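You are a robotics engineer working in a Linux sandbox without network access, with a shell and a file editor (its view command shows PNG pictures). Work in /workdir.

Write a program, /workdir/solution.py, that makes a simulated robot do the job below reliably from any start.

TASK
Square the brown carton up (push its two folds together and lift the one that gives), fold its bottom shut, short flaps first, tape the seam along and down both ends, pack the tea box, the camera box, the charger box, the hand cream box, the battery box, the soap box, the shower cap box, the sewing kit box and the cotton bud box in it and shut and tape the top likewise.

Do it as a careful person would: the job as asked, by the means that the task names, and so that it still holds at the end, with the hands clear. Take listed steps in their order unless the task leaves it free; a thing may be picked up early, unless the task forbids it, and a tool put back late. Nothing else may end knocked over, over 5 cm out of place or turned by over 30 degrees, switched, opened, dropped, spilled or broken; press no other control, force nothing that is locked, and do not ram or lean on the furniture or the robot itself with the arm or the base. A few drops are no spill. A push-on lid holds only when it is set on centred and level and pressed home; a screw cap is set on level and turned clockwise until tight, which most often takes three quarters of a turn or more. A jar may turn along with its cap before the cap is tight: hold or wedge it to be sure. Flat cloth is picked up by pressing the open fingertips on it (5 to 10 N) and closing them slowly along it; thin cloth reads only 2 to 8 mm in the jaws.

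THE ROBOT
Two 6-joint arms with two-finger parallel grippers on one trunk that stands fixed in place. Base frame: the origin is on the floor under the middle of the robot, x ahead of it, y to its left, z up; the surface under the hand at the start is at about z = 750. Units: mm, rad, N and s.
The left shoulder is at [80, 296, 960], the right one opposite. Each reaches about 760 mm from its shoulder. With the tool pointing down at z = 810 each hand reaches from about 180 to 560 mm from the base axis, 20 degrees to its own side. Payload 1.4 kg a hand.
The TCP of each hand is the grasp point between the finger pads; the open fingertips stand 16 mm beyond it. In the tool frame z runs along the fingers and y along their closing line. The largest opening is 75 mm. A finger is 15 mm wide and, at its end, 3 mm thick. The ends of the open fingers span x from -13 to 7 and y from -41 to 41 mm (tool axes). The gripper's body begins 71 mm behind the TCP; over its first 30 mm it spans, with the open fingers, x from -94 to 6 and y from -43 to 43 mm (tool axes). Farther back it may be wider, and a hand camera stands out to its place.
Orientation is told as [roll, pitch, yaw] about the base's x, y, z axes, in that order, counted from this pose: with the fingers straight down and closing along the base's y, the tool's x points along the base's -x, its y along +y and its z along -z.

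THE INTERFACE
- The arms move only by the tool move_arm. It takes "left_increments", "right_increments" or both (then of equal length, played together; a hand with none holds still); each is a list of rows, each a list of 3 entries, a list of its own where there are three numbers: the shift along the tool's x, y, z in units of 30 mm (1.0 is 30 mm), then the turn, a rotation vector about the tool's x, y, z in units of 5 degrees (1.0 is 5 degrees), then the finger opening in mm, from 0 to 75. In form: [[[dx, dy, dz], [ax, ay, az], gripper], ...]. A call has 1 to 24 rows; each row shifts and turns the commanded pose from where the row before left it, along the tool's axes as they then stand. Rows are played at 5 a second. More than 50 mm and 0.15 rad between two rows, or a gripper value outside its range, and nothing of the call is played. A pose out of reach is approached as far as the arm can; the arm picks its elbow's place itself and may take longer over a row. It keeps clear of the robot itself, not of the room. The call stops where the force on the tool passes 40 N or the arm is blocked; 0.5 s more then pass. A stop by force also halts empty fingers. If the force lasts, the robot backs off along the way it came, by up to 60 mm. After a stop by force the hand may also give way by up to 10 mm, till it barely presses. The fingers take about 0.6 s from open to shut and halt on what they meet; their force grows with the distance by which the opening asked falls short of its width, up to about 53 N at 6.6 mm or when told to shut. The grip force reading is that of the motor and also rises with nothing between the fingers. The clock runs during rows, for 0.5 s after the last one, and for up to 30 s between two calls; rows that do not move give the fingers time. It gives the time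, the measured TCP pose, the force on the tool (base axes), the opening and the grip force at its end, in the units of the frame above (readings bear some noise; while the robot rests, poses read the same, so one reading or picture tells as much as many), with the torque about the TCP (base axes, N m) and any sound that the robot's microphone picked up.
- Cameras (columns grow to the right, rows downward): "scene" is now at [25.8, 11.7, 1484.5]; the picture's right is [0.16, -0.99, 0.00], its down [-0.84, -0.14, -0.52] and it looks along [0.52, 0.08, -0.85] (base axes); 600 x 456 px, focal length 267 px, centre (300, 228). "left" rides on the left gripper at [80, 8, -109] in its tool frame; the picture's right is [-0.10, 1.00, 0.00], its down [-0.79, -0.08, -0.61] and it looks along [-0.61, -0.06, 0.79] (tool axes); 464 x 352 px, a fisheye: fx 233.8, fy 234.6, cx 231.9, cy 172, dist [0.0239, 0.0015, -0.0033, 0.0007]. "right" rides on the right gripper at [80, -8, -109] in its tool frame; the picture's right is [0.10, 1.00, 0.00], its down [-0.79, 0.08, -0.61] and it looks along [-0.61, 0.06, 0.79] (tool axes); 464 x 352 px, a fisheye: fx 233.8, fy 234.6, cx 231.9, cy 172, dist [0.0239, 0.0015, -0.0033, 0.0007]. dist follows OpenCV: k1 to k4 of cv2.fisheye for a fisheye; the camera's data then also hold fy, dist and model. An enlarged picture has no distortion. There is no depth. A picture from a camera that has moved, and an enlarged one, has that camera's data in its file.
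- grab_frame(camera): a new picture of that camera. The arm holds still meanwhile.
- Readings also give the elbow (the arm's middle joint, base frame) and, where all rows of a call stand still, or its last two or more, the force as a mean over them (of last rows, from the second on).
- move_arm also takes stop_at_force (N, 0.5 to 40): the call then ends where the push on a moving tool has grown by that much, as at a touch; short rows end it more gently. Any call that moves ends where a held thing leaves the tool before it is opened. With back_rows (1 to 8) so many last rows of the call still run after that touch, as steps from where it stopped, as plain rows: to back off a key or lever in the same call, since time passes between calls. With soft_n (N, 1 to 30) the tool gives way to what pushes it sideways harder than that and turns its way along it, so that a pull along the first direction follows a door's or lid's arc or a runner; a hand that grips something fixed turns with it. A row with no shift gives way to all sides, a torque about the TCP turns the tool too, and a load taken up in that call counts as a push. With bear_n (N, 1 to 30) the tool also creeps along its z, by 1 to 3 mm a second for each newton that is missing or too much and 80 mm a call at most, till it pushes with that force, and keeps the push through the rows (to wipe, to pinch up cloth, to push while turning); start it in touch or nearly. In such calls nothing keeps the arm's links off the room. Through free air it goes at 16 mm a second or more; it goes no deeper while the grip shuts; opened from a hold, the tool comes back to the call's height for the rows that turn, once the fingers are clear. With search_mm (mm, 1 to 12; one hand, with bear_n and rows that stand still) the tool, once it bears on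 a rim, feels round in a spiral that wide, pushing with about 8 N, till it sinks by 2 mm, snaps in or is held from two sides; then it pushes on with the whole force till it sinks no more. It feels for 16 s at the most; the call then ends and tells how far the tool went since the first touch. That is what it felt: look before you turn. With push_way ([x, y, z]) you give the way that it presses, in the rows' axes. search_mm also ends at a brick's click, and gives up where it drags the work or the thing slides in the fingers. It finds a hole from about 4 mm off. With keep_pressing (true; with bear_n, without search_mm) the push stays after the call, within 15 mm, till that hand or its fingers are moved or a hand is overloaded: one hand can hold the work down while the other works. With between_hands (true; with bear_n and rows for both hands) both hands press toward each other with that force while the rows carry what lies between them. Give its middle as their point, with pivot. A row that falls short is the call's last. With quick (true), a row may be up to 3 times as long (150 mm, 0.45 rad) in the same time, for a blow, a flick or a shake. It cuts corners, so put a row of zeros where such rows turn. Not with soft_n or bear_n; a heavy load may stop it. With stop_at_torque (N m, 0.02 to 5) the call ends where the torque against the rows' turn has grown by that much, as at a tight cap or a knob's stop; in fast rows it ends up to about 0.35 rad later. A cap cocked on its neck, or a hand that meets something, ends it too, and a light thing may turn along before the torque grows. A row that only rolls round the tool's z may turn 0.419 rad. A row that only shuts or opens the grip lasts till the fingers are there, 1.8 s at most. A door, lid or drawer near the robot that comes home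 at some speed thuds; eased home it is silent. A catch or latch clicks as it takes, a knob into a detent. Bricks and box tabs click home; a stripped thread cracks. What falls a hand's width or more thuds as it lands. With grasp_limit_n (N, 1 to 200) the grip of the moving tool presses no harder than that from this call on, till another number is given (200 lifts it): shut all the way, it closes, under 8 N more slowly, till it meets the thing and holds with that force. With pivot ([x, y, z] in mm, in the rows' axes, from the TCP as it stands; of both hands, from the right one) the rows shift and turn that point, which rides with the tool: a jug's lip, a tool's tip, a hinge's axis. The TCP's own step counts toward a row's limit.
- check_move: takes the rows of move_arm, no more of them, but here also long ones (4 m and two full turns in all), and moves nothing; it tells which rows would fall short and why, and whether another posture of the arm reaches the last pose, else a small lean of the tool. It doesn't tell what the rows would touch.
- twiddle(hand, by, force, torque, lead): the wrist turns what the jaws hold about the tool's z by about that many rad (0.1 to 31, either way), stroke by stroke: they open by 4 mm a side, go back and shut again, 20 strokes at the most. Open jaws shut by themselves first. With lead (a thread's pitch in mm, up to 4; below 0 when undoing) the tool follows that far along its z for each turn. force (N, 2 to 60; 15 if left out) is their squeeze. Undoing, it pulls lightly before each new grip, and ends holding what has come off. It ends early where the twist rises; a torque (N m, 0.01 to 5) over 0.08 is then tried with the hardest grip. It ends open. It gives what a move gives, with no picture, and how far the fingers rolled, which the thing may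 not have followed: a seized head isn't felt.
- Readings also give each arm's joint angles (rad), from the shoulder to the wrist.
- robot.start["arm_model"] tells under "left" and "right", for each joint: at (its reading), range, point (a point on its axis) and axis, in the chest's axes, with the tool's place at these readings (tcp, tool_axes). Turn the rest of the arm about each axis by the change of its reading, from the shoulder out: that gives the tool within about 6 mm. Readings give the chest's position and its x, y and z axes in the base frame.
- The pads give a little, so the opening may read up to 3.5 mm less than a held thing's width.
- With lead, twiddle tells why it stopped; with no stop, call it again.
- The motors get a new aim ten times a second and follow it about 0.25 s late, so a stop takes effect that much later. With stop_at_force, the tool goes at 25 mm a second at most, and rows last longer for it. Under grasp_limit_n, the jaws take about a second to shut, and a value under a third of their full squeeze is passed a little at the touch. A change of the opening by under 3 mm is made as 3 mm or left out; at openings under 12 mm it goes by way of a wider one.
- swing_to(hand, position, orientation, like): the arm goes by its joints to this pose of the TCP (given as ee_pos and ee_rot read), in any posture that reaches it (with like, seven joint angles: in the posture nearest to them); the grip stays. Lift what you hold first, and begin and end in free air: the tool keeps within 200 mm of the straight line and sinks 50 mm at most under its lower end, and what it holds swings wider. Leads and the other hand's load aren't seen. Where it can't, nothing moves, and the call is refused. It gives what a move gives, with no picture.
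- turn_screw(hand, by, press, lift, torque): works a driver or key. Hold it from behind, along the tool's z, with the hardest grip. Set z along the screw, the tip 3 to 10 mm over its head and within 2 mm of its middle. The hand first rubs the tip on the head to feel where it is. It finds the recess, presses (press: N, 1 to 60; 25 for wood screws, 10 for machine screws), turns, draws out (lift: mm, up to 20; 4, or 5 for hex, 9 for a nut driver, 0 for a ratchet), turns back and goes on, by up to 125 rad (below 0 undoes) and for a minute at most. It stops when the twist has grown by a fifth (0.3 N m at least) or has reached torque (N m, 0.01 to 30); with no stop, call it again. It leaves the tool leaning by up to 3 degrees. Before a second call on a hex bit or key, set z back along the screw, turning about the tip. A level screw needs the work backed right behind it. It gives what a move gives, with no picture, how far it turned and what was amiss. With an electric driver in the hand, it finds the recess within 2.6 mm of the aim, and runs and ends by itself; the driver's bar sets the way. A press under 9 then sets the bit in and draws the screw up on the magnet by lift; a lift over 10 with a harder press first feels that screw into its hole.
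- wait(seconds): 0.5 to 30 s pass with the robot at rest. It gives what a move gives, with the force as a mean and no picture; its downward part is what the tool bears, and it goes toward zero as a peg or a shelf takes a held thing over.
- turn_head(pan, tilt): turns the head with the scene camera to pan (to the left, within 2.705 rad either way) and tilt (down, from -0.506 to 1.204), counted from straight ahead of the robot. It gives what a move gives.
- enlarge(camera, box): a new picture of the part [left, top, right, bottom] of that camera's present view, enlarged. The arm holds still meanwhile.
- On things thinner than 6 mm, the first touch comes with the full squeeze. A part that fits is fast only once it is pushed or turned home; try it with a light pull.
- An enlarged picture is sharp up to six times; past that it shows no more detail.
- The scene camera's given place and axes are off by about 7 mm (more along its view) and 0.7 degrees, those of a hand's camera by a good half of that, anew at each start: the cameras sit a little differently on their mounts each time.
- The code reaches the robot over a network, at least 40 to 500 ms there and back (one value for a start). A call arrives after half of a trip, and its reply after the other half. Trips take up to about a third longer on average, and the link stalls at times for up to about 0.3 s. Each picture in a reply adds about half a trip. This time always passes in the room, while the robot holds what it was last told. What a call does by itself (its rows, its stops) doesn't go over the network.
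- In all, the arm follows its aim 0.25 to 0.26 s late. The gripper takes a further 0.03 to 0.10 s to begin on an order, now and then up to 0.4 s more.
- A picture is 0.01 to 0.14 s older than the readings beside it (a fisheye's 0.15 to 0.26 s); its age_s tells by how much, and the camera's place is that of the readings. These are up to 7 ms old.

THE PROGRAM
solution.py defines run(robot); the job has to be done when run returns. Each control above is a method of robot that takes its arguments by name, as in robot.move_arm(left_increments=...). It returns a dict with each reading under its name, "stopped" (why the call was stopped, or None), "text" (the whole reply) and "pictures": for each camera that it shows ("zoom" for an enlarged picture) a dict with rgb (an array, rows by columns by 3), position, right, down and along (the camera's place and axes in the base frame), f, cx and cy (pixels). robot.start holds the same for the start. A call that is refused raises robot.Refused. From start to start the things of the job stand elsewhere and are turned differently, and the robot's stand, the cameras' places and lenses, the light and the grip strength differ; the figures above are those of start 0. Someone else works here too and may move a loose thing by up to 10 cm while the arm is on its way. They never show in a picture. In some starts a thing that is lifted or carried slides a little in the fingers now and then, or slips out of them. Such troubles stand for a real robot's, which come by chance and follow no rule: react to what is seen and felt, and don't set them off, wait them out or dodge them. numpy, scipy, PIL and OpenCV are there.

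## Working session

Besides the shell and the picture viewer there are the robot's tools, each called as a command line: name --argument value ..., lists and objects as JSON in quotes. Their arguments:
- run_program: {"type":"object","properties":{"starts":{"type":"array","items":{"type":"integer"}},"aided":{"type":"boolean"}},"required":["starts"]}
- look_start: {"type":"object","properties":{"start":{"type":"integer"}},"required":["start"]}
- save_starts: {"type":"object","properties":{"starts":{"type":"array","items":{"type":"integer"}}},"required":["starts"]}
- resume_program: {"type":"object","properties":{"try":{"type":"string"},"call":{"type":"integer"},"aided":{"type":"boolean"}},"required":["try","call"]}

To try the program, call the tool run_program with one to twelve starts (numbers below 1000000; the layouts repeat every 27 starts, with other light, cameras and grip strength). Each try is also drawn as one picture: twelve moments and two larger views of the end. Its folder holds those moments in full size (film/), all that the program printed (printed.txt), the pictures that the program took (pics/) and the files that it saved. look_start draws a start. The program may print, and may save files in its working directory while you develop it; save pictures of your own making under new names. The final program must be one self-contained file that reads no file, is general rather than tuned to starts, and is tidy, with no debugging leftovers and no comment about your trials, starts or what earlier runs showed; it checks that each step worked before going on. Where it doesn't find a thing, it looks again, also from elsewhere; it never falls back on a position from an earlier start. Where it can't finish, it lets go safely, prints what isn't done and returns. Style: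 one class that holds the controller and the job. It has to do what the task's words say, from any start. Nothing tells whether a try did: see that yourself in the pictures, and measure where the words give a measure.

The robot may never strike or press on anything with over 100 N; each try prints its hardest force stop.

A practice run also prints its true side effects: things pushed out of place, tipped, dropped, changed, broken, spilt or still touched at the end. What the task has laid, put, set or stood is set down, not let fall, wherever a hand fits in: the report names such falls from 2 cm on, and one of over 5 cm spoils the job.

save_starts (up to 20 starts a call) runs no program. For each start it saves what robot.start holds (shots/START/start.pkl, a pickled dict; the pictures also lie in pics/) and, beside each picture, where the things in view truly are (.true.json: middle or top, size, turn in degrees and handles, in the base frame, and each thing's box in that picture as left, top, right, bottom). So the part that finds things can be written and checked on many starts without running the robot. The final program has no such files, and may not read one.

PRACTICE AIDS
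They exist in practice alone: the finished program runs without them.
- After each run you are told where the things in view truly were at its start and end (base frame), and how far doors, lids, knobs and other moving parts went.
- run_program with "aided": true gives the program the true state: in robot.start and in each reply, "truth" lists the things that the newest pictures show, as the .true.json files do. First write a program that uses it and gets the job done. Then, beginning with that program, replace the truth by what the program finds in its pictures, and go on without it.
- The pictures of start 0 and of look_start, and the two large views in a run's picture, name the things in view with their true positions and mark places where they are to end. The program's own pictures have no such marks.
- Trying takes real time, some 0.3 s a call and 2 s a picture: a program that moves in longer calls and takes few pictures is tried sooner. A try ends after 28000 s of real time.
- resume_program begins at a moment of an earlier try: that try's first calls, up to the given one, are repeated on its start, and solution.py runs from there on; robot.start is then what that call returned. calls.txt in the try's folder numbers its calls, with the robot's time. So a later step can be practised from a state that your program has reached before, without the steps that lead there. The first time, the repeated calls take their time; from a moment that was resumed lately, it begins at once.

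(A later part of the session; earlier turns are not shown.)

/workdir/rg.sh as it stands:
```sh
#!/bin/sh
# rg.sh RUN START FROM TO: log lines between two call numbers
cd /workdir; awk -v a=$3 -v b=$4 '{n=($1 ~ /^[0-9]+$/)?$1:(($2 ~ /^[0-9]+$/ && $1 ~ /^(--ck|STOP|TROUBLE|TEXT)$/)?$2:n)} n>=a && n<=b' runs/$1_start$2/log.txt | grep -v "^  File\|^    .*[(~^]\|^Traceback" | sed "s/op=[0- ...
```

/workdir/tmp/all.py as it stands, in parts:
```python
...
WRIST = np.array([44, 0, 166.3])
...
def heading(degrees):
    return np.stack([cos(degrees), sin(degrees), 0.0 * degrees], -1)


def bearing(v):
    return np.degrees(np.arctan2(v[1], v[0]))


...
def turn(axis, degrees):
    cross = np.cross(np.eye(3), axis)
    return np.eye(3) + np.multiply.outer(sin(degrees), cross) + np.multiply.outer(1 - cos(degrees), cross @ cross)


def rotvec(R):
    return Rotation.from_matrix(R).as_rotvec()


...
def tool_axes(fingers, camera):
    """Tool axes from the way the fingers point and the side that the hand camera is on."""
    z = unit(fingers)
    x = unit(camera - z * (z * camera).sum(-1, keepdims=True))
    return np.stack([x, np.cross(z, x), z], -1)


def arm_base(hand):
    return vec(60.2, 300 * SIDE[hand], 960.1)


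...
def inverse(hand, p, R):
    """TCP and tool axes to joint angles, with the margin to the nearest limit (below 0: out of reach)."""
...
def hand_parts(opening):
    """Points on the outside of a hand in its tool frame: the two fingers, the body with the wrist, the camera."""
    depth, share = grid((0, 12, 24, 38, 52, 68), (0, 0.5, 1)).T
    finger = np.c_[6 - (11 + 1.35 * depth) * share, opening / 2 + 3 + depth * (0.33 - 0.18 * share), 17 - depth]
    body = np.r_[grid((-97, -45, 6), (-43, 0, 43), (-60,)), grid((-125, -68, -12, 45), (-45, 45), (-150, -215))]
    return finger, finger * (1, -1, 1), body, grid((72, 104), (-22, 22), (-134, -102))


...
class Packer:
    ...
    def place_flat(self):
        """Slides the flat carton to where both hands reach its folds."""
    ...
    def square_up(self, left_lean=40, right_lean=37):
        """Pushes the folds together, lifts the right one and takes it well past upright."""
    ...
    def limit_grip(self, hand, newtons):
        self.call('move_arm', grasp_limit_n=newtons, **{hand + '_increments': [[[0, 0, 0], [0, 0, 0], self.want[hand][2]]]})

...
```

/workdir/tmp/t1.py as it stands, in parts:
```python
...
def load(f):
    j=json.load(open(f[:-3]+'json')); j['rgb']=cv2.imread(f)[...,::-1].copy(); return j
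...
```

```bash
cd /workdir && python3 dev/off.py 122 t20:746 t20:753 t20:761 t17:289 t17:473 t21:173; ./rg.sh 122 21 160 183; ./rg.sh 122 17 470 490 200;  sed -n '729,733p' runs/122_start22/calls.txt; sed -n '221,228p' runs/122_start21/calls.txt; grep -c "left the tool" runs/122*/log.txt runs/119*/log.txt | tr '\n' ' ' | sed 's/runs.//g; s/.log.txt//g'
```

```text
162 carton 485 -129 5 91 S q=0.90 
164 carton 469 -120 10 93 S q=0.89 
--ck 164 stand t 268.1
173 carton 465 -111 13 92 -1 21 0 -1 S q=0.91 
183 carton 485 -114 22 83 20 21 0 -2 S q=0.92 
--ck 183 creased t 302.1
473 soap l grasp c=10 pitch=75 at=[254 200 762] d=[-4 2 -2],0 sc=1.3
TEXT 478 left hand out of reach, approached as far as the arm can: row 2 (row 2: the arm would meet the robot's body; short by 10.0 mm and 0.0 rad)
TEXT 479 left hand out of reach, approached as far as the arm can: row 1 (row 1: the arm would meet the robot's body; short by 20.0 mm and 0.0 rad)
 err pick [-1 0 21] op 74.6
TEXT 480 left hand out of reach, approached as far as the arm can: row 1 (row 1: the arm would meet the robot's body; short by 22.0 mm and 0.0 rad)
485 soap l grasp c=10 pitch=75 at=[249 202 762] d=[-0 -2 -2],-0 sc=1.3
TEXT 490 left hand out of reach, approached as far as the arm can: row 2 (row 2: the arm would meet the robot's body; short by 10.0 mm and 0.0 rad)
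729 1334.7 s grab_frame
730 1336.3 s move_arm
731 1339.3 s move_arm
732 1343.0 s move_arm
733 1344.4 s move_arm
221 378.2 s grab_frame
222 379.8 s move_arm
223 380.7 s move_arm
224 381.5 s move_arm
225 382.3 s move_arm
226 385.3 s move_arm
227 387.6 s move_arm
228 390.6 s move_arm
122_start1001:0 122_start1006:0 122_start14:0 122_start15:0 122_start16:0 122_start17:0 122_start18:0 122_start19:0 122_start20:0 122_start21:1 122_start22:1 119_start1000:0 119_start1001:1 119_start1002:0 119_start1003:0 119_start1006:2 119_start1007:0 119_start1009:0 119_start1011:0 
```

View /workdir/tmp/a.png

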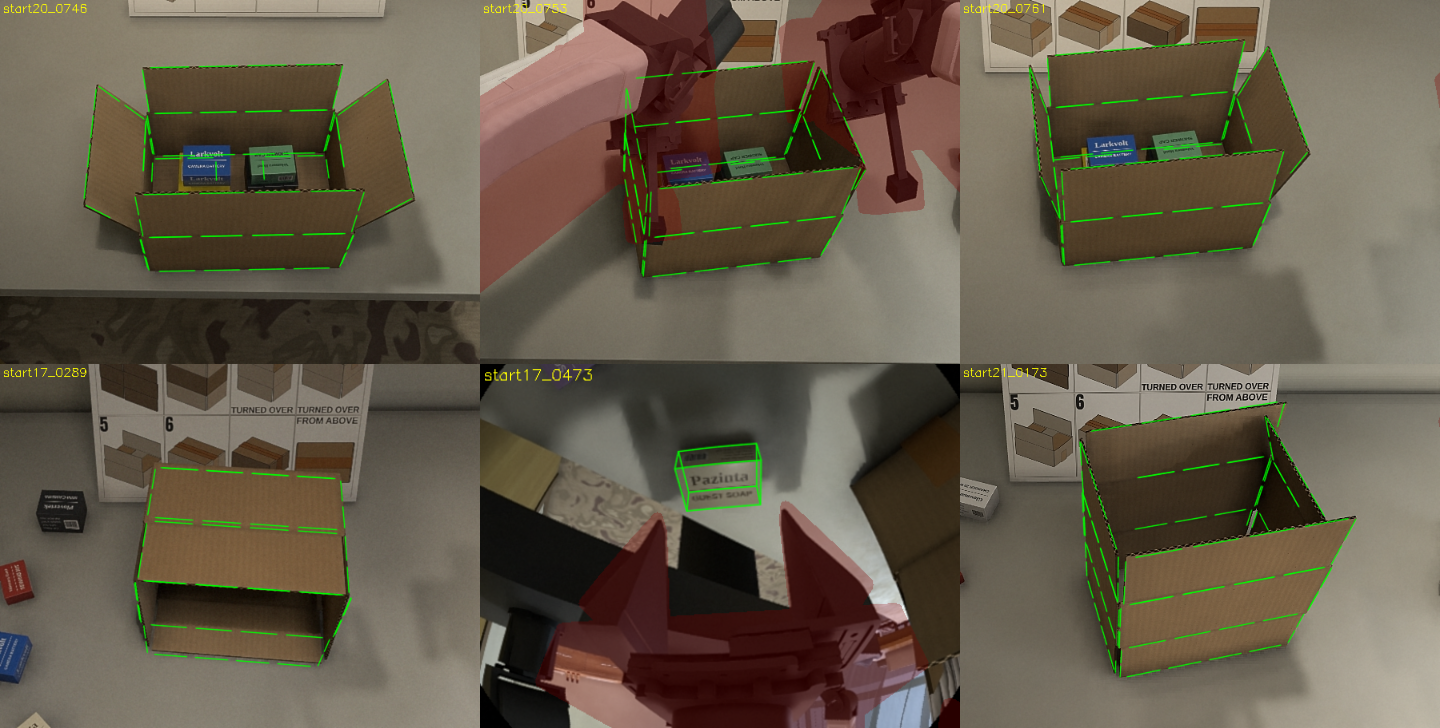

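```bash
cd /workdir && sed -n 1,190p src/e_boxes.py
```

```text
    # ---------------------------------------------------------------- choosing grasps

    def obstacles(self, name):
        return {other: block for other, block in {**self.boxes, **self.fixtures}.items() if other != name}

    def awkwardness(self, hand, name, p, R, opening):
        """A cost for each of many poses by reach and clearance, and the thing that is nearest to the hand."""
        margin = np.minimum(inverse(hand, p, R)[1], inverse(hand, p + LIFT * Z, R)[1])
        cost = 100 * np.maximum(0.15 - margin, 0) + 1000 * (margin < 0.03)
        nearest, within = np.full(len(p), '', object), margin >= 0.03
        p, R = p[within], R[within]
        points = p[:, None] + np.concatenate(hand_parts(opening)) @ R.transpose(0, 2, 1)
        camera, obstacles = points[:, -8:], self.obstacles(name)
        gaps = np.array([gap(block, points).min(1) for block in obstacles.values()])
        room = np.minimum(gap(self.fixtures['wall'], points).min(1),
                          gap(self.fixtures['lever'], np.linspace(arm_base(hand), p - R @ WRIST, 12)).min(0) - 45)
        cost[within] += (2 * np.maximum(14 - gaps.min(0), 0) + 3 * np.maximum(TABLE + 12 - camera[..., 2].min(1), 0)
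                         + 5 * np.maximum(((215, 892) - camera.mean(1)[:, ::2]).min(1), 0) + 8 * np.maximum(15 - room, 0))
        nearest[within] = np.array(list(obstacles))[gaps.argmin(0)]
        return cost, nearest

    def grasp_poses(self, name, across, options):
        """Tool poses across one of a box's sides for rows of (flip, skew, pitch, offset, depth)."""
        box, (flip, skew, pitch, offset, depth) = self.boxes[name], options.T
        along = box.yaw + 90 * (1 - across) + flip
        R = tool_axes(heading(along + skew) * cos(pitch)[:, None] - np.outer(sin(pitch), Z), -heading(along + skew))
        tip = box.centre + np.outer(box.half[2] - depth + 6 * cos(pitch), Z) + heading(along) * (8 * cos(pitch) + offset)[:, None]
        return tip - R @ TIP, R

    def best_of(self, hand, name, across, options, dislike):
        (p, R), width = self.grasp_poses(name, across, options), 2 * self.boxes[name].half[across]
        opening = min(75, width + 22)
        cost, nearest = self.awkwardness(hand, name, p, R, opening)
        best = np.argmin(cost + dislike)
        return Grasp((cost + dislike)[best], hand, name, p[best], R[best], opening, width, nearest[best])

    def best_grasp(self, hand, name):
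        half, grasps = self.boxes[name].half, []
        flip, skew, pitch, off, raised = grid((0, 180), (-16, -8, 0, 8, 16), (95, 85, 75, 66, 58, 52, 46, 42),
                                              (0, 0.4, 0.8), (0, 6)).T
        for across in (0, 1):
            options = np.c_[flip, skew, pitch, off * (6 - half[1 - across]), min(26, 2 * half[2] - 4) - raised]
            dislike = (0.1 * np.abs(pitch - 78) + 0.4 * np.abs(skew) + 10 * off ** 2 + 0.6 * raised
                       + 1.2 * np.maximum(2 * half[across] / cos(skew) + 15 * np.abs(sin(skew)) - 54, 0))
            grasps.append(self.best_of(hand, name, across, options, dislike))
        return min(grasps)

    def best_pull(self, hand, name):
        """For a box too far to grasp: the upper finger's pad on its top, the lower finger before it."""
        box = self.boxes[name]
        pitch, swing, roll, off, aside = grid((36, 40, 44, 48, 52, 56), (-14, 0, 14), (-90, 90), np.arange(0, 29, 3),
                                              np.arange(-16, 17, 4)).T
        azimuth = bearing(box.centre - arm_base(hand)) + swing
        R = tool_axes(heading(azimuth) * cos(pitch)[:, None] - np.outer(sin(pitch), Z), -Z) @ turn(Z, roll)
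        tip = box.centre + box.half[2] * Z - heading(azimuth) * off[:, None] + heading(azimuth + 90) * aside[:, None]
        opening = np.minimum((2 * box.half[2] - 4) / cos(pitch) - 3, 60)
        down = -R[..., 1] * np.sign(R[:, 2:, 1]) * opening[:, None]
        inset = (box.half - np.abs((tip - box.centre) @ turn(Z, box.yaw)))[:, :2].min(1)
        room = np.minimum(gap(box, tip + down + 5 * R[..., 0]), gap(box, tip + down - 5 * R[..., 0]))
        cost = 12 + 2 * np.maximum(box.half[2] + 3 - inset, 0) + 3 * np.maximum(4 - room, 0) + 0.2 * np.abs(aside)
        p, good = tip + down / 2 - R @ TIP, np.argsort(cost + 1000 * (inverse(hand, tip - R @ TIP, R)[1] < 0.03))[:300]
        extra, nearest = self.awkwardness(hand, name, p[good], R[good], 40)
        best = np.argmin(cost[good] + extra)
        i = good[best]
        return Grasp(cost[i] + extra[best], hand, name, p[i], R[i], opening[i], 0, nearest[best])

    def best_place(self, grasp, spots, dislike, need=6):
        """Which of the spots to set a grasped box on: the cost, the box's centre and the turn that it gets.

        need is the most that it costs if the box is awkward to take from there for packing."""
        def cost_of(p, R):
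            return self.awkwardness(grasp.hand, grasp.name, centre + Q @ (p - box.centre), Q @ R, grasp.opening)[0]

        box, others = self.boxes[grasp.name], self.obstacles(grasp.name).values()
        crowding = np.maximum(box.half[:2].min() + 30 - np.min([gap(block, spots + 15 * Z) for block in others], 0), 0)
        index, swing = grid(np.argsort(dislike + crowding)[:150], np.arange(-60, 61, 15)).T
        index = index.astype(int)
        centre = spots[index] + box.half[2] * Z
        angle = bearing((centre - arm_base(grasp.hand)).T) + swing - bearing(grasp.R[:, 2] - grasp.R[:, 0])
        Q = turn(Z, angle)
        outline = centre[:, None] + (grid((-1, 0, 1), (-1, 0, 1), (-0.2,)) * box.half) @ turn(Z, -box.yaw - angle)
        room = np.min([gap(block, outline).min(1) for block in others], 0)
        cost = cost_of(grasp.p, grasp.R) + 1.2 * np.maximum(30 - room, 0) + 1000 * (room < 5) + 0.04 * np.abs(swing) + dislike[index]
        if grasp.hand == LEFT:
            poses = self.grasp_poses(grasp.name, *self.packing_options(grasp.name, 3))
            cost += np.minimum(np.minimum(*map(cost_of, *poses)), need)
        best = cost.argmin()
        return cost[best], centre[best], angle[best]

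    # ---------------------------------------------------------------- clearing the work area

    def stowed(self, centre, margin=0):
        """Whether a box there is clear of the carton's work area and easy for the left hand to reach."""
        return ((centre[..., 1] > self.lane + 205 + margin + 3 * (centre[..., 2] - TABLE))
                & (gap(OPEN_CARTON, centre) > 58 + margin) & (norm((centre - arm_base(LEFT))[..., :2]) < 635 - margin))

    def free_spots(self, name):
        """Places to stow a box on, and how much each is in the way of the work or of reaching other boxes."""
        spots = grid(np.arange(290, 680, 16), np.arange(self.lane + 247, 620, 16), (TABLE,))
        spots = spots[self.stowed(spots + self.boxes[name].half[2] * Z, 13) & (gap(self.table, spots) < -48)
                      & (gap(self.fixtures['wall'], spots) > 75)]
        dislike = 0.1 * np.maximum(self.lane + 290 - spots[:, 1], 0) - 0.012 * norm(spots - vec(430, 100, TABLE))
        for other, box in self.boxes.items():
            out = box.centre - arm_base(LEFT)
            if other != name and not self.stowed(box.centre) and box.centre[1] > -20 and norm(out[:2]) > 620:
                lane = Block(box.centre - 120 * heading(bearing(out)), bearing(out), vec(120, 35, 100))
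                dislike += np.clip(45 - gap(lane, spots), 0, 40)
        return spots, dislike

    def relay_spots(self):
        """Places on the flat carton where the left hand can take a box over, and how far they are for it."""
        spots = np.array([self.at(a, b, 12) for a, b in grid(range(-75, 60, 20), range(-90, 91, 20))])
        return spots, 0.08 * np.abs(norm((spots - arm_base(LEFT))[:, :2]) - 520)

    def next_clearing(self):
        """The easiest next move toward having all boxes stowed; None when they are."""
        options = []
        for name, box in self.boxes.items():
            if not self.stowed(box.centre):
                for hand in HANDS if box.centre[2] - box.half[2] < TABLE + 6 else (LEFT,):
                    grasp = self.best_grasp(hand, name)
                    options.append(grasp._replace(cost=grasp.cost + 6 * (hand == RIGHT)))
                    if 640 < norm((box.centre - arm_base(hand))[:2]) < 770:
                        options.append(self.best_pull(hand, name))
        options = [grasp._replace(cost=grasp.cost + 12 * self.tried[grasp.hand, grasp.name, grasp.width]) for grasp in options]
        best = min(options, default=None)
        if best and best.cost > 30 and best.nearest in self.boxes and self.stowed(self.boxes[best.nearest].centre):
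            blocker = self.best_grasp(LEFT, best.nearest)
            return min(best, blocker._replace(cost=blocker.cost + 25 * self.tried[LEFT, blocker.name, blocker.width]))
        return best

    # ---------------------------------------------------------------- moving boxes

    def limit_grip(self, hand, newtons):
        self.call('move_arm', grasp_limit_n=newtons, **{hand + '_increments': [[[0, 0, 0], [0, 0, 0], self.want[hand][2]]]})

    def aim(self, grasp):
        """Looks at a box from above the grasp. Gives the grasp corrected, or None if the box is elsewhere."""
        hand, box = grasp.hand, self.boxes[grasp.name]
        p, R = self.want[hand][:2]
        vantage = grasp.p + LIFT * Z - 45 * grasp.R[:, 2] * (1, 1, 0)
        height = 950 if 'carton' in self.fixtures else 875
        self.swing(**{hand: [loose_way(hand, np.r_[p[:2], max(p[2], height)], R),
                             loose_way(hand, np.r_[vantage[:2], height], grasp.R, grasp.opening)]})
        self.move(**{hand: loose_way(hand, vantage, grasp.R)})
        view = self.look(hand)
        seen, score = max((fit_box(view, box._replace(yaw=box.yaw + quarter), (7, 7, 4, 4), 18)
                           for quarter in (0, 90)[:1 + (grasp.name == 'tea')]), key=lambda match: match[1])
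        seen = seen._replace(centre=view.position + RANGE * (seen.centre - view.position))
        self.report(grasp, box, seen, score)
        needed = max((0.75 if grasp.name in PALE else 0.95) - 0.1 * self.unseen[grasp.name], 0.5)
        if score < needed or abs(seen.centre[2] - box.centre[2]) > 13:
            self.unseen[grasp.name] += 1
            self.boxes[grasp.name], score = self.spot_box(view, grasp.name)
            if score < 0.9 or norm(self.boxes[grasp.name].centre - box.centre) < 10:
                self.boxes[grasp.name] = box
                self.find_again(grasp.name)
            return None
        self.unseen[grasp.name] = 0
        self.boxes[grasp.name] = seen._replace(centre=np.r_[seen.centre[:2], box.centre[2]])
        if norm(seen.centre - box.centre) > 22 or abs(seen.yaw - box.yaw) > 12:
            return None
        Q = turn(Z, seen.yaw - box.yaw)
        return grasp._replace(p=seen.centre + Q @ (grasp.p - box.centre), R=Q @ grasp.R)

    def find_again(self, *needed):
        """Takes the hands out of the way and looks for all boxes that are still on the table."""
        self.rise(height=950 if 'carton' in self.fixtures else 865)
        self.find_boxes(*needed)
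        if 'flat' in self.fixtures:
            self.see_flat(self.flat.centre, 25)
            for name, box in self.boxes.items():
                ray, raised = self.head.position - box.centre, 12 * (gap(self.flat, box.centre * (1, 1, 0) + TABLE * Z) < 0)
                self.boxes[name] = box._replace(centre=box.centre + ray / ray[2] * (TABLE + raised + box.half[2] - box.centre[2]))

    def holds(self, grasp):
        return abs(self.opening(grasp.hand) - grasp.width + 1) < 6

    def lost(self, grasp):
        """Whether a carried box has slipped out; it is then looked for."""
        if self.holds(grasp):
            return False
        self.forget(grasp.hand)
        self.move(**{grasp.hand: way(grip=grasp.opening)})
        self.find_again(grasp.name)
        return True

    def lower(self, hand, p, *heights):
        """Takes a hand straight down to a place, by way of heights above it where it is trimmed."""
```

```bash
cd /workdir && cat > dev/e2.py <<'E'
def run(robot):
    s=Dev(robot,'auto'); s.quiet=0; s.pic()
    rng=np.random.default_rng(1); out=[]; h=LEFT
    while len(out)<450:
        p=vec(rng.uniform(170,400),rng.uniform(-120,520),rng.uniform(765,880)); az=bearing(p-arm_base(h))+rng.uniform(-45,45); pi=rng.uniform(5,100)
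        R=tool_axes(heading(az)*cos(pi)-Z*sin(pi),-heading(az)*sin(pi)-Z*cos(pi))@turn(Z,rng.uniform(-118,118))
        if inverse(h,p,R)[1]<0.05: continue
        P,Q=s.sent[h]
        r=robot.check_move(left_increments=[[(Q.T@(p-P)/30).tolist(),(np.degrees(rotvec(Q.T@R))/5).tolist(),75]])
        out.append((p,R,r['text']))
    pickle.dump(out,open('body.pkl','wb'))
    for h in HANDS: s.limit_grip(h,200)
    s.place_flat()
    mv=s.move
    def move(*a,**k):
        n=max(len(k[h]) if isinstance(k.get(h),list) else 1 for h in HANDS)
        for i in range(n): mv(*a,**{h:(v[i] if isinstance(v,list) else v) for h,v in k.items()})
    s.move=move; s.tr=2
    s.square_up()
E

```

```text
(no output)
```

resume_program --try "runs/122_start15" --call 122 --aided true

```text
start 15: the program ran to its end; ended at 394 s after 508 calls; force stops 1, the hardest at 40 N; side effects: none; picture: runs/126_start15/film.png
truly, at the start (base frame, mm): brown carton middle [420.0, -10.0, 752.0], turned -90.0 degrees; tea box middle [327.0, 301.0, 773.0], turned -72.0 degrees; brown carton inside top [375.0, -10.0, 838.0], turned -90.0 degrees; camera box middle [403.0, 324.0, 772.0], turned -98.0 degrees; charger box middle [562.0, 194.0, 767.0], turned 129.0 degrees; hand cream box middle [585.0, 312.0, 768.0], turned -150.0 degrees; battery box middle [656.0, 132.0, 764.0], turned 98.0 degrees; soap box middle [320.0, 180.0, 762.0], turned -93.0 degrees; shower cap box middle [397.0, 166.0, 762.0], turned 23.0 degrees; sewing kit box middle [488.0, 339.0, 760.0], turned -134.0 degrees; cotton bud box middle [652.0, -198.0, 761.0], turned -147.0 degrees; brown carton front bottom flap middle [326.0, -10.0, 752.0], turned to 0.0 degrees (shut 90.0, open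 0.0); brown carton left bottom flap middle [330.0, 25.0, 759.0], turned to 0.0 degrees (shut 90.0, open 0.0); brown carton back bottom flap middle [326.0, -180.0, 762.0], turned to 0.0 degrees (shut 90.0, open 0.0); brown carton left wall middle [420.0, 25.0, 759.0], turned to 2.0 degrees (shut 90.0, open 0.0); brown carton back wall middle [420.0, -180.0, 762.0], turned to 178.0 degrees (shut 90.0, open 0.0)
truly, at the end (base frame, mm): brown carton middle [492.0, -94.0, 752.0], turned -92.0 degrees; tea box middle [327.0, 301.0, 773.0], turned -72.0 degrees; brown carton inside top [447.0, -92.0, 838.0], turned -92.0 degrees; camera box middle [403.0, 324.0, 772.0], turned -98.0 degrees; charger box middle [562.0, 194.0, 767.0], turned 129.0 degrees; hand cream box middle [585.0, 312.0, 768.0], turned -150.0 degrees; battery box middle [301.0, 493.0, 764.0], turned 159.0 degrees; soap box middle [401.0, 463.0, 762.0], turned 25.0 degrees; shower cap box middle [539.0, 479.0, 762.0], turned 20.0 degrees; sewing kit box middle [488.0, 339.0, 760.0], turned -134.0 degrees; cotton bud box middle [575.0, 403.0, 761.0], turned -170.0 degrees; brown carton back wall middle [490.0, -133.0, 921.0], turned to 103.3 degrees (shut 90.0, open 0.0); brown carton right wall middle [487.0, -235.0, 836.0], turned to 76.7 degrees (shut 90.0, open 0.0); brown carton back top flap middle [584.0, -136.0, 921.0], turned to 0.0 degrees (shut 90.0, open 0.0); brown carton back bottom flap middle [396.0, -129.0, 921.0], turned to 0.0 degrees (shut 90.0, open 0.0); brown carton right top flap middle [577.0, -238.0, 836.0], turned to 0.2 degrees (shut 90.0, open 0.0)
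truly, parts that move: brown carton front bottom flap turns from 90 (shut) to 0 (open) degrees: 0 at the start, 0 to 0 on the way, -0 at the end; brown carton left bottom flap turns from 90 (shut) to 0 (open) degrees: 0 at the start, 0 to 0 on the way, 0 at the end; brown carton back bottom flap turns from 90 (shut) to 0 (open) degrees: 0 at the start, 0 to 0 on the way, 0 at the end; brown carton left wall turns from 90 (shut) to 0 (open) degrees: 2 at the start, 2 to 92.8 on the way, 91.3 at the end; brown carton back wall turns from 90 (shut) to 0 (open) degrees: 178 at the start, 45 to 178 on the way, 103.3 at the end; brown carton back top flap turns from 90 (shut) to 0 (open) degrees: 0 at the start, 0 to 0 on the way, 0 at the end; brown carton left top flap turns from 90 (shut) to 0 (open) degrees: 0 at the start, 0 to 0.3 on the way, 0.2 at the end; brown carton front top flap turns from 90 (shut) to 0 (open) degrees: 0 at the start, 0 to 0 on the way, 0 at the end
```

```bash
cd /workdir && cat > tr.sh <<'E'
#!/bin/sh
# compact trace of the last n runs
cd /workdir; for d in $(ls runs | tail -${1:-1}); do echo; echo == $d; grep -v "^  File\|^    .*[(~^]\|^Traceback" runs/$d/log.txt | cut -c1-150 | awk '{ if ($0 ~ /^ +mid=/) {sub(/^ +mid=/,""); printf " | %s", $0} else printf "\n%s", $0 }' | sed 's/ phi\(270\|90\) r-\?0//; s/  */ /g; s/; the commanded.*//'; done
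E
chmod +x tr.sh; ./tr.sh; python3 - <<'E'
import pickle,glob,re,collections
o=pickle.load(open(sorted(glob.glob('/workdir/runs/*/body.pkl'))[-1],'rb'))
print(collections.Counter(re.sub(r'[\d.]+','#',t)[:150] for _,_,t in o).most_common(5))
E
```

```text
== 126_start15

126 carton 419 -92 1 2 L q=0.82 err=[-0. 2.] 0.8 sh1
132 carton 479 -145 -3 2 L q=0.80 err=[-0. 3.] 1.0 sh1
137 carton 491 -157 -1 2 L q=0.80 err=[-0. 3.] 0.8 sh1
138 move L -143,-11,90 e-1,-1,-2 F-2,-1,2 o0 R 320,-6,95 e4,4,0 F-1,-2,0 o10 | 491,-160,753 y-2 phi0 r-1 sh2
140 move L -142,-13,25 e-2,-3,-2 F-2,-2,3 o0 R 315,-9,27 e1,1,-3 F2,0,1 o10 | 490,-160,753 y-2 phi1 r-1 sh2
142 move L -141,-11,25 e-1,-1,-2 F-2,-5,2 o0 R 313,-14,28 e-1,-4,-2 F-3,-3,1 o10 | 490,-160,753 y-2 phi1 r-1 sh2
144 move R 313,-9,28 e-1,1,-2 F1,1,-3 o10 | 490,-160,753 y-2 phi1 r-1 sh2
146 move L -145,-18,0 e-11,-8,-1 F-6,-8,15 o0 R 314,-15,-7 e3,-5,-11 F-4,-5,5 o10 | 491,-159,753 y-3 phi1 r-2 sh2
148 move R 311,-12,4 e0,-2,-1 F-1,-4,2 o10 | 490,-156,753 y-2 phi1 r-2 sh2
150 move R 280,-14,6 e-4,-4,1 F7,4,-1 o10 | 491,-130,754 y-3 phi0 r-2 sh2
STOP 152 stopped in row 3 (left hand): the force on the tool passed its limit at 40 N (the readings are from after the 
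153 move L -126,-20,2 e-3,-10,0 F-18,-6,16 o0 R 283,-14,8 e-14,-4,4 F16,5,-2 o11 | 492,-135,753 y-3 phi1 r-2 sh2
155 move L -123,-21,1 e-1,-11,-1 F-18,-5,14 o0 R 277,-19,39 e-14,-9,-1 F17,3,0 o11 | 491,-133,769 y-3 phi0 r-2 sh12
157 move L -125,-21,1 e-3,-11,-1 F-13,-6,14 o0 R 267,-20,76 e-7,-10,-7 F12,0,2 o11 | 490,-127,789 y-4 phi0 r-2 sh26
159 move L -127,-19,0 e-5,-9,-2 F-6,-1,13 o0 R 228,-16,133 e3,-6,-4 F6,2,2 o10 | 491,-106,818 y-3 phi360 r-2 sh49
161 move L -127,-19,-1 e-5,-9,-3 F-3,-4,14 o0 R 166,-12,169 e9,-2,4 F5,0,4 o10 | 493,-76,836 y-3 phi0 r-2 sh73
163 move L -127,-19,0 e-5,-9,-3 F-5,0,12 o0 R 110,-9,178 e6,1,12 F3,-6,5 o10 | 495,-48,841 y-3 phi360 r-2 sh93
165 move L -143,-6,71 e-1,4,-1 F1,-3,-1 o0 | 493,-47,837 y-3 phi360 r-0 sh91
167 move L -282,-10,170 e1,0,-2 F2,-3,-2 o0 | 493,-47,837 y-3 phi360 r0 sh91
169 move R 60,-8,170 e4,2,18 F1,-2,6 o10 | 494,-22,832 y-3 phi360 r0 sh109
171 move R 16,-13,130 e9,-3,13 F0,-3,6 o10 | 494,-13,812 y-2 phi0 r0 sh135
173 move R 50,-21,145 e8,-11,1 F-2,2,-1 o10 | 493,-40,819 y-2 phi0 r-0 sh128
175 move R 84,-19,164 e1,-9,2 F-1,2,2 o10 | 492,-57,829 y-2 phi360 r-0 sh115
177 move R 122,-18,176 e-5,-8,8 F-1,2,1 o10 | 492,-75,835 y-2 phi0 r-0 sh102
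179 move R 214,-11,228 e-3,-1,9 F-2,-6,-2 o10 | 491,-113,835 y-2 phi360 r-0 sh77[('every row is in reach', 346), ("left hand would fall short: row # (row #: the arm would meet the robot's body; short by # mm and # rad; no clear posture reaches the last pose from he", 100), ("left hand would fall short: row # (row #: the arm would meet the robot's body; short by # mm and # rad; another posture of the arm reaches the last po", 4)]
```

```bash
cd /workdir && cat > tmp/t8.py <<'E'
import sys,re; sys.path.insert(0,'/workdir/dev')
from off import *
o=pickle.load(open(sorted(glob.glob('/workdir/runs/*/body.pkl'))[-1],'rb'))
P=np.array([a[0] for a in o]); R=np.array([a[1] for a in o]); bad=np.array(['body' in a[2] for a in o])
print('bad y',np.sort(P[bad,1]).round()[::12])
hp=np.concatenate(hand_parts(75))
sets=dict(cam=np.array([[88,0,-118.]]),hand=hp,nocam=hp[:-8],wrist=np.array([-WRIST,[-44,0,-200]]),axis=np.array([[-44,0,-60],[-44,0,-166],[88,0,-118]]))
for n,pts in sets.items():
    Q=P[:,None]+pts@R.transpose(0,2,1); res=[]
    for x0 in range(120,300,5):
      for z0 in range(800,1000,5):
        for y0 in (250,300,350,400,500,900):
            pr=((Q[...,0]<x0)&(Q[...,2]<z0)&(Q[...,1]<y0)).any(1); res.append(((pr!=bad).sum(),x0,z0,y0,(bad&~pr).sum()))
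    print(n,sorted(res)[:2])
Q=P[:,None]+sets['axis']@R.transpose(0,2,1)
im=np.full((500,1500,3),255,np.uint8)
for k in range(3):
    for q,b in zip(Q[:,k],bad): cv2.circle(im,(int(k*500+q[0]*1.2),int((1080-q[2])*1.3)),3,(0,0,255) if b else (0,160,0),-1)
    for x in (100,200,300): cv2.line(im,(int(k*500+x*1.2),0),(int(k*500+x*1.2),500),(200,200,200))
for z in (800,900,1000): cv2.line(im,(0,int((1080-z)*1.3)),(1500,int((1080-z)*1.3)),(200,200,200))
cv2.imwrite('tmp/a.png',im)
E
python3 tmp/t8.py
```

```text
bad y [-113.  -64.   -3.   52.  130.  195.  258.  335.  411.]
cam [(np.int64(67), 175, 880, 500, np.int64(64)), (np.int64(67), 185, 880, 500, np.int64(59))]
hand [(np.int64(20), 150, 855, 500, np.int64(15)), (np.int64(21), 150, 855, 400, np.int64(18))]
nocam [(np.int64(31), 150, 855, 500, np.int64(29)), (np.int64(31), 160, 855, 500, np.int64(25))]
wrist [(np.int64(67), 210, 980, 400, np.int64(49)), (np.int64(67), 210, 995, 400, np.int64(44))]
axis [(np.int64(49), 190, 880, 500, np.int64(41)), (np.int64(50), 190, 880, 900, np.int64(41))]
```

```bash
cd /workdir && cat > tmp/t9.py <<'E'
exec(open('/workdir/tmp/t8.py').read().split('sets=')[0])
Q=P[:,None]+hp@R.transpose(0,2,1)
cam=(((215,892)-Q[:,-8:].mean(1)[:,::2]).min(1))
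for x0,z0 in (160,865),(170,875),(180,880),(190,890),(180,900):
    d=((x0,z0)-Q[...,::2]).min(2).max(1); d=np.maximum(d,cam-10)
    print(x0,z0,'missed',np.sort(d[bad]).round()[:8],'false',(~bad&(d>5)&(P[:,1]<400)).sum())
E
python3 tmp/t9.py; sed -n 190,278p src/e_boxes.py; sed -n 1,117p src/f_pack.py
```

```text
bad y [-113.  -64.   -3.   52.  130.  195.  258.  335.  411.]
160 865 missed [-20.  -9.  -9.  -4.  -4.  -3.  -2.  -2.] false 21
170 875 missed [-10.   1.   1.   6.   6.   7.   8.   8.] false 36
180 880 missed [-2.  6. 10. 11. 13. 16. 16. 16.] false 62
190 890 missed [ 8. 16. 20. 21. 23. 25. 26. 26.] false 83
180 900 missed [ 1. 16. 16. 17. 21. 24. 25. 26.] false 80
        """Takes a hand straight down to a place, by way of heights above it where it is trimmed."""
        for height in heights:
            self.move(15, **{hand: way(p + height * Z)})
            self.retrim(hand)
        self.move(10, **{hand: way(p)})

    def pick(self, grasp):
        """Grasps a box and lifts it. Gives the grasp as it was made, or None."""
        hand = grasp.hand
        self.move(**{hand: way(grasp.p + 52 * Z, grasp.R)})
        self.settle(hand, tolerance=4)
        self.lower(hand, grasp.p, 40, 30)
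        self.brief(hand)
        if 4 < -self.miss(hand)[2] < 12:
            self.retrim(hand)
            self.move(**{hand: way()})
        if -self.miss(hand)[2] < 7:
            self.move(**{hand: way(grip=0)})
            self.brief(hand)
            made = grasp._replace(p=self.pose(hand)[0])
            if self.holds(grasp):
                self.move(15, **{hand: way(grasp.p + LIFT * Z)})
                if self.holds(grasp):
                    self.taken[hand] = made.p, made.R
                    return made
        return self.move(**{hand: [way(grip=75), way(grasp.p + LIFT * Z)]})

    def put(self, grasp, centre, angle):
        """Carries a box low over the table and sets it down."""
        hand, box = grasp.hand, self.boxes[grasp.name]
        base, Q = arm_base(hand), turn(Z, wrap(angle))
        a, b = grasp.p - base, centre + Q @ (grasp.p - box.centre) - base
        path = []
        for share in np.linspace(0, 1, 5)[1:]:
            radius, azimuth = ((1 - share) * vec(norm(a[:2]), bearing(a)) + share * vec(norm(b[:2]), bearing(b)))
            path.append(way(base + radius * heading(azimuth) + (max(a[2], b[2]) + LIFT) * Z, turn(Z, share * wrap(angle)) @ grasp.R))
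        outline = np.concatenate([p + np.concatenate(hand_parts(75)) @ R.T for p, R, _, _ in path[:-1]])
        if 'carton' in self.fixtures and gap(self.fixtures['carton'], outline).min() < 10:
            path = [loose_way(hand, p + 130 * Z, R) for p, R, _, _ in [self.want[hand], *path]] + path[-1:]
        self.move(25, **{hand: path})
        if self.lost(grasp):
            return
        self.lower(hand, base + b - 3 * Z, 30, 15)
        self.brief(hand)
        self.forget(hand)
        self.move(**{hand: [way(grip=grasp.opening), way(base + b + LIFT * Z)]})
        self.boxes[grasp.name] = Block(centre, box.yaw + angle, box.half)

    def pull(self, grasp):
        """Draws a box nearer under a finger's pad."""
        hand, box = grasp.hand, self.boxes[grasp.name]
        out = (box.centre - arm_base(hand)) * (1, 1, 0)
        shift = -unit(out) * np.clip(norm(out) - 650, 35, 70)
        self.move(**{hand: way(grasp.p + 38 * Z, grasp.R)})
        self.settle(hand)
        self.move(8, pressing=True, **{hand: [way(grasp.p), way(force=-4 * Z), way(grasp.p + shift, force=1.5 * unit(shift) - 4 * Z),
                                              way(), way(grasp.p + 1.2 * shift + LIFT * Z)]})
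        self.find_again(grasp.name)

    def shift_box(self, grasp, *places):
        """One try at pulling a box nearer or at setting it on the best of the places."""
        self.tried[grasp.hand, grasp.name, grasp.width] += 1
        grasp = self.aim(grasp)
        if grasp and not grasp.width:
            self.pull(grasp)
        elif grasp:
            cost, centre, angle = self.best_place(grasp, *places)
            if cost > 500:
                raise RuntimeError(f'there is no room for the {grasp.name} box')
            grasp = self.pick(grasp)
            if grasp:
                self.put(grasp, centre, angle)

    def clear_work_area(self):
        """Stows all boxes on the left; the right hand passes those that only it can reach by way of the flat carton."""
        last = LEFT
        for hand in HANDS:
            self.limit_grip(hand, 12)
        for _ in range(45):
            grasp = self.next_clearing()
            if grasp is None:
                return self.rise(last, height=865)
            if grasp.cost > 500:
                raise RuntimeError(f'the {grasp.name} box is out of reach')
            if grasp.hand != last:
                self.rise(last, height=865)
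                last = grasp.hand
            self.shift_box(grasp, *(self.free_spots(grasp.name) if last == LEFT else self.relay_spots()))
        raise RuntimeError('the boxes cannot be cleared away')

    # ---------------------------------------------------------------- packing

    @staticmethod
    def packing_hold(name):
        """The hand's pitch and its offset on the box that keep it clear of the carton's ends."""
        return (80, -9) if SLOTS[name][0] > 0 else (91, 11)

    def packing_options(self, name, *flatter):
        """The side across which a box is taken for packing, and the ways to do so."""
        half, (pitch, offset) = self.boxes[name].half, self.packing_hold(name)
        return half[:2].argmin(), grid((0, 180), (0,), pitch - vec(*flatter), (offset,), (min(20 if SLOTS[name][1] > 0 else 17, 2 * half[2] - 4),))

    def packing_grasp(self, name):
        across, options = self.packing_options(name, 0, 4, 8)
        return self.best_of(LEFT, name, across, options, 1.5 * (options[0, 2] - options[:, 2]))

    def way_in(self, grasp, aside=0):
        """The path of a grasped box between the long flaps down to its slot, where it leans away from the wall."""
        box, (a, b) = self.boxes[grasp.name], SLOTS[grasp.name]
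        level = turn(Z, self.yaw - 90 - bearing(grasp.R[:, 2] - grasp.R[:, 0]))
        tilt = self.packing_hold(grasp.name)[0] - np.degrees(np.arctan2(-grasp.R[2, 2], -grasp.R[2, 0]))
        lean = turn(self.u, 14 if b > 0 else -11) @ turn(self.v, tilt)
        edge = np.sign(b) * grasp.width / 2 * self.v
        floor = FLOOR + self.stacks[a, b] + box.half.max() * abs(sin(tilt)) - self.origin[2]
        R = lean @ level @ grasp.R
        tip = self.at(a, b + aside * np.sign(b), floor) - edge + lean @ (level @ (grasp.p - box.centre) + box.half[2] * Z + edge) + R @ TIP
        a, b = (tip - self.origin) @ np.c_[self.u, self.v]
        points = self.at(-170, 0, 135), self.at(a - 50, 0.3 * b, 85), self.at(a - 4, 0.7 * b, 30), tip + 22 * Z - 0.08 * b * self.v
        return [tip_way(point, within_reach(LEFT, point, R, (2, 1, 3), 0.03)) for point in points] + [tip_way(tip, R)]

    def way_to_pack(self, name):
        """The cheaper of packing a box as it lies and of first setting it elsewhere.

        Gives the cost, the grasp, the places to choose from if any, and where it is taken for packing."""
        direct = self.packing_grasp(name)
        plan = direct.cost + 2 * max(direct.cost - 18, 0) + 10 * self.tried[name], direct, None, direct.p
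        if plan[0] < 20:
            return plan
        grasp, (spots, dislike) = self.best_grasp(LEFT, name), self.free_spots(name)
        places = spots, dislike + np.maximum(norm((spots - arm_base(LEFT))[:, :2]) - 530, 0), 400
        cost, centre, _ = self.best_place(grasp, *places)
        cost += 20 + grasp.cost + 10 * self.tried[LEFT, name, grasp.width]
        return plan if plan[0] < cost else (cost, grasp, places, centre)

    def next_packing(self, name):
        """The grasp for the next move toward packing a box, with the places for it unless it goes into the carton."""
        best = self.way_to_pack(name)[:3]
        for other, box in self.boxes.items():
            grasp = self.best_grasp(LEFT, other)
            effort = 22 + grasp.cost + 15 * self.tried[LEFT, other, grasp.width]
            if other != name and effort < best[0]:
                self.boxes[other] = box._replace(centre=ZERO)
                cost, _, _, needed = self.way_to_pack(name)
                self.boxes[other] = box
                if effort + cost < best[0]:
                    spots, dislike = self.free_spots(other)
                    places = spots, dislike + sum(0.6 * np.maximum(125 - norm(spots - p), 0) for p in (needed, self.boxes[name].centre))
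                    best = min(best, (effort + cost + self.best_place(grasp, *places)[0], grasp, places), key=lambda plan: plan[0])
        if best[0] > 500:
            raise RuntimeError(f'cannot get at the {name} box')
        return best[1:]

    def see_open(self):
        self.see_standing(self.folds, 3)
        self.fixtures['carton'] = OPEN_CARTON._replace(centre=self.at(-25, 0, TABLE - self.origin[2]), yaw=self.yaw)

    def put_in(self, grasp):
        """Sets a lifted box in its slot, or a little beside it if it does not go down there."""
        self.see_open()
        (p, R), path = self.want[LEFT][:2], self.way_in(grasp)
        self.swing(30, left=[loose_way(LEFT, np.r_[(p + 0.2 * (path[0][0] - p))[:2], 980], R), path[0]])
        if self.lost(grasp):
            return
        self.move(20, left=path[1])
        for aside in 0, -7, 7, -14:
            path = self.way_in(grasp, aside)
            self.move(20, left=path[2])
            self.settle(LEFT, tolerance=4)
            self.move(12, left=path[3])
            if norm(self.miss(LEFT)) < 10:
                self.retrim(LEFT)
            self.move(8, left=path[4])
            self.brief()
            if -self.miss(LEFT)[2] < 13:
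                break
        else:
            raise RuntimeError(f'the {grasp.name} box does not go down in the carton')
        self.forget(LEFT)
        self.stacks[SLOTS[grasp.name]] += 2 * self.boxes.pop(grasp.name).half[2]
        self.move(left=way(grip=grasp.width + 8))
        self.move(15, left=path[3:1:-1])
        self.move(left=path[1::-1])
        self.swing(left=loose_way(LEFT, vec(390, 270, 985), R))
        self.report_packed()

    def pack(self):
        self.limit_grip(LEFT, 12)
        self.find_again()
        self.see_open()
        for name in list(self.boxes):
            self.tried.clear()
            for _ in range(10):
                grasp, places = self.next_packing(name)
                if places:
                    self.shift_box(grasp, *places)
                elif grasp := self.aim(grasp):
                    self.tried[name] += 1
                    if grasp := self.pick(grasp):
                        self.put_in(grasp)
                if name not in self.boxes:
                    break
            else:
                raise RuntimeError(f'cannot pack the {name} box')
        self.limit_grip(LEFT, 200)
        self.park()
        self.see_open()
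```

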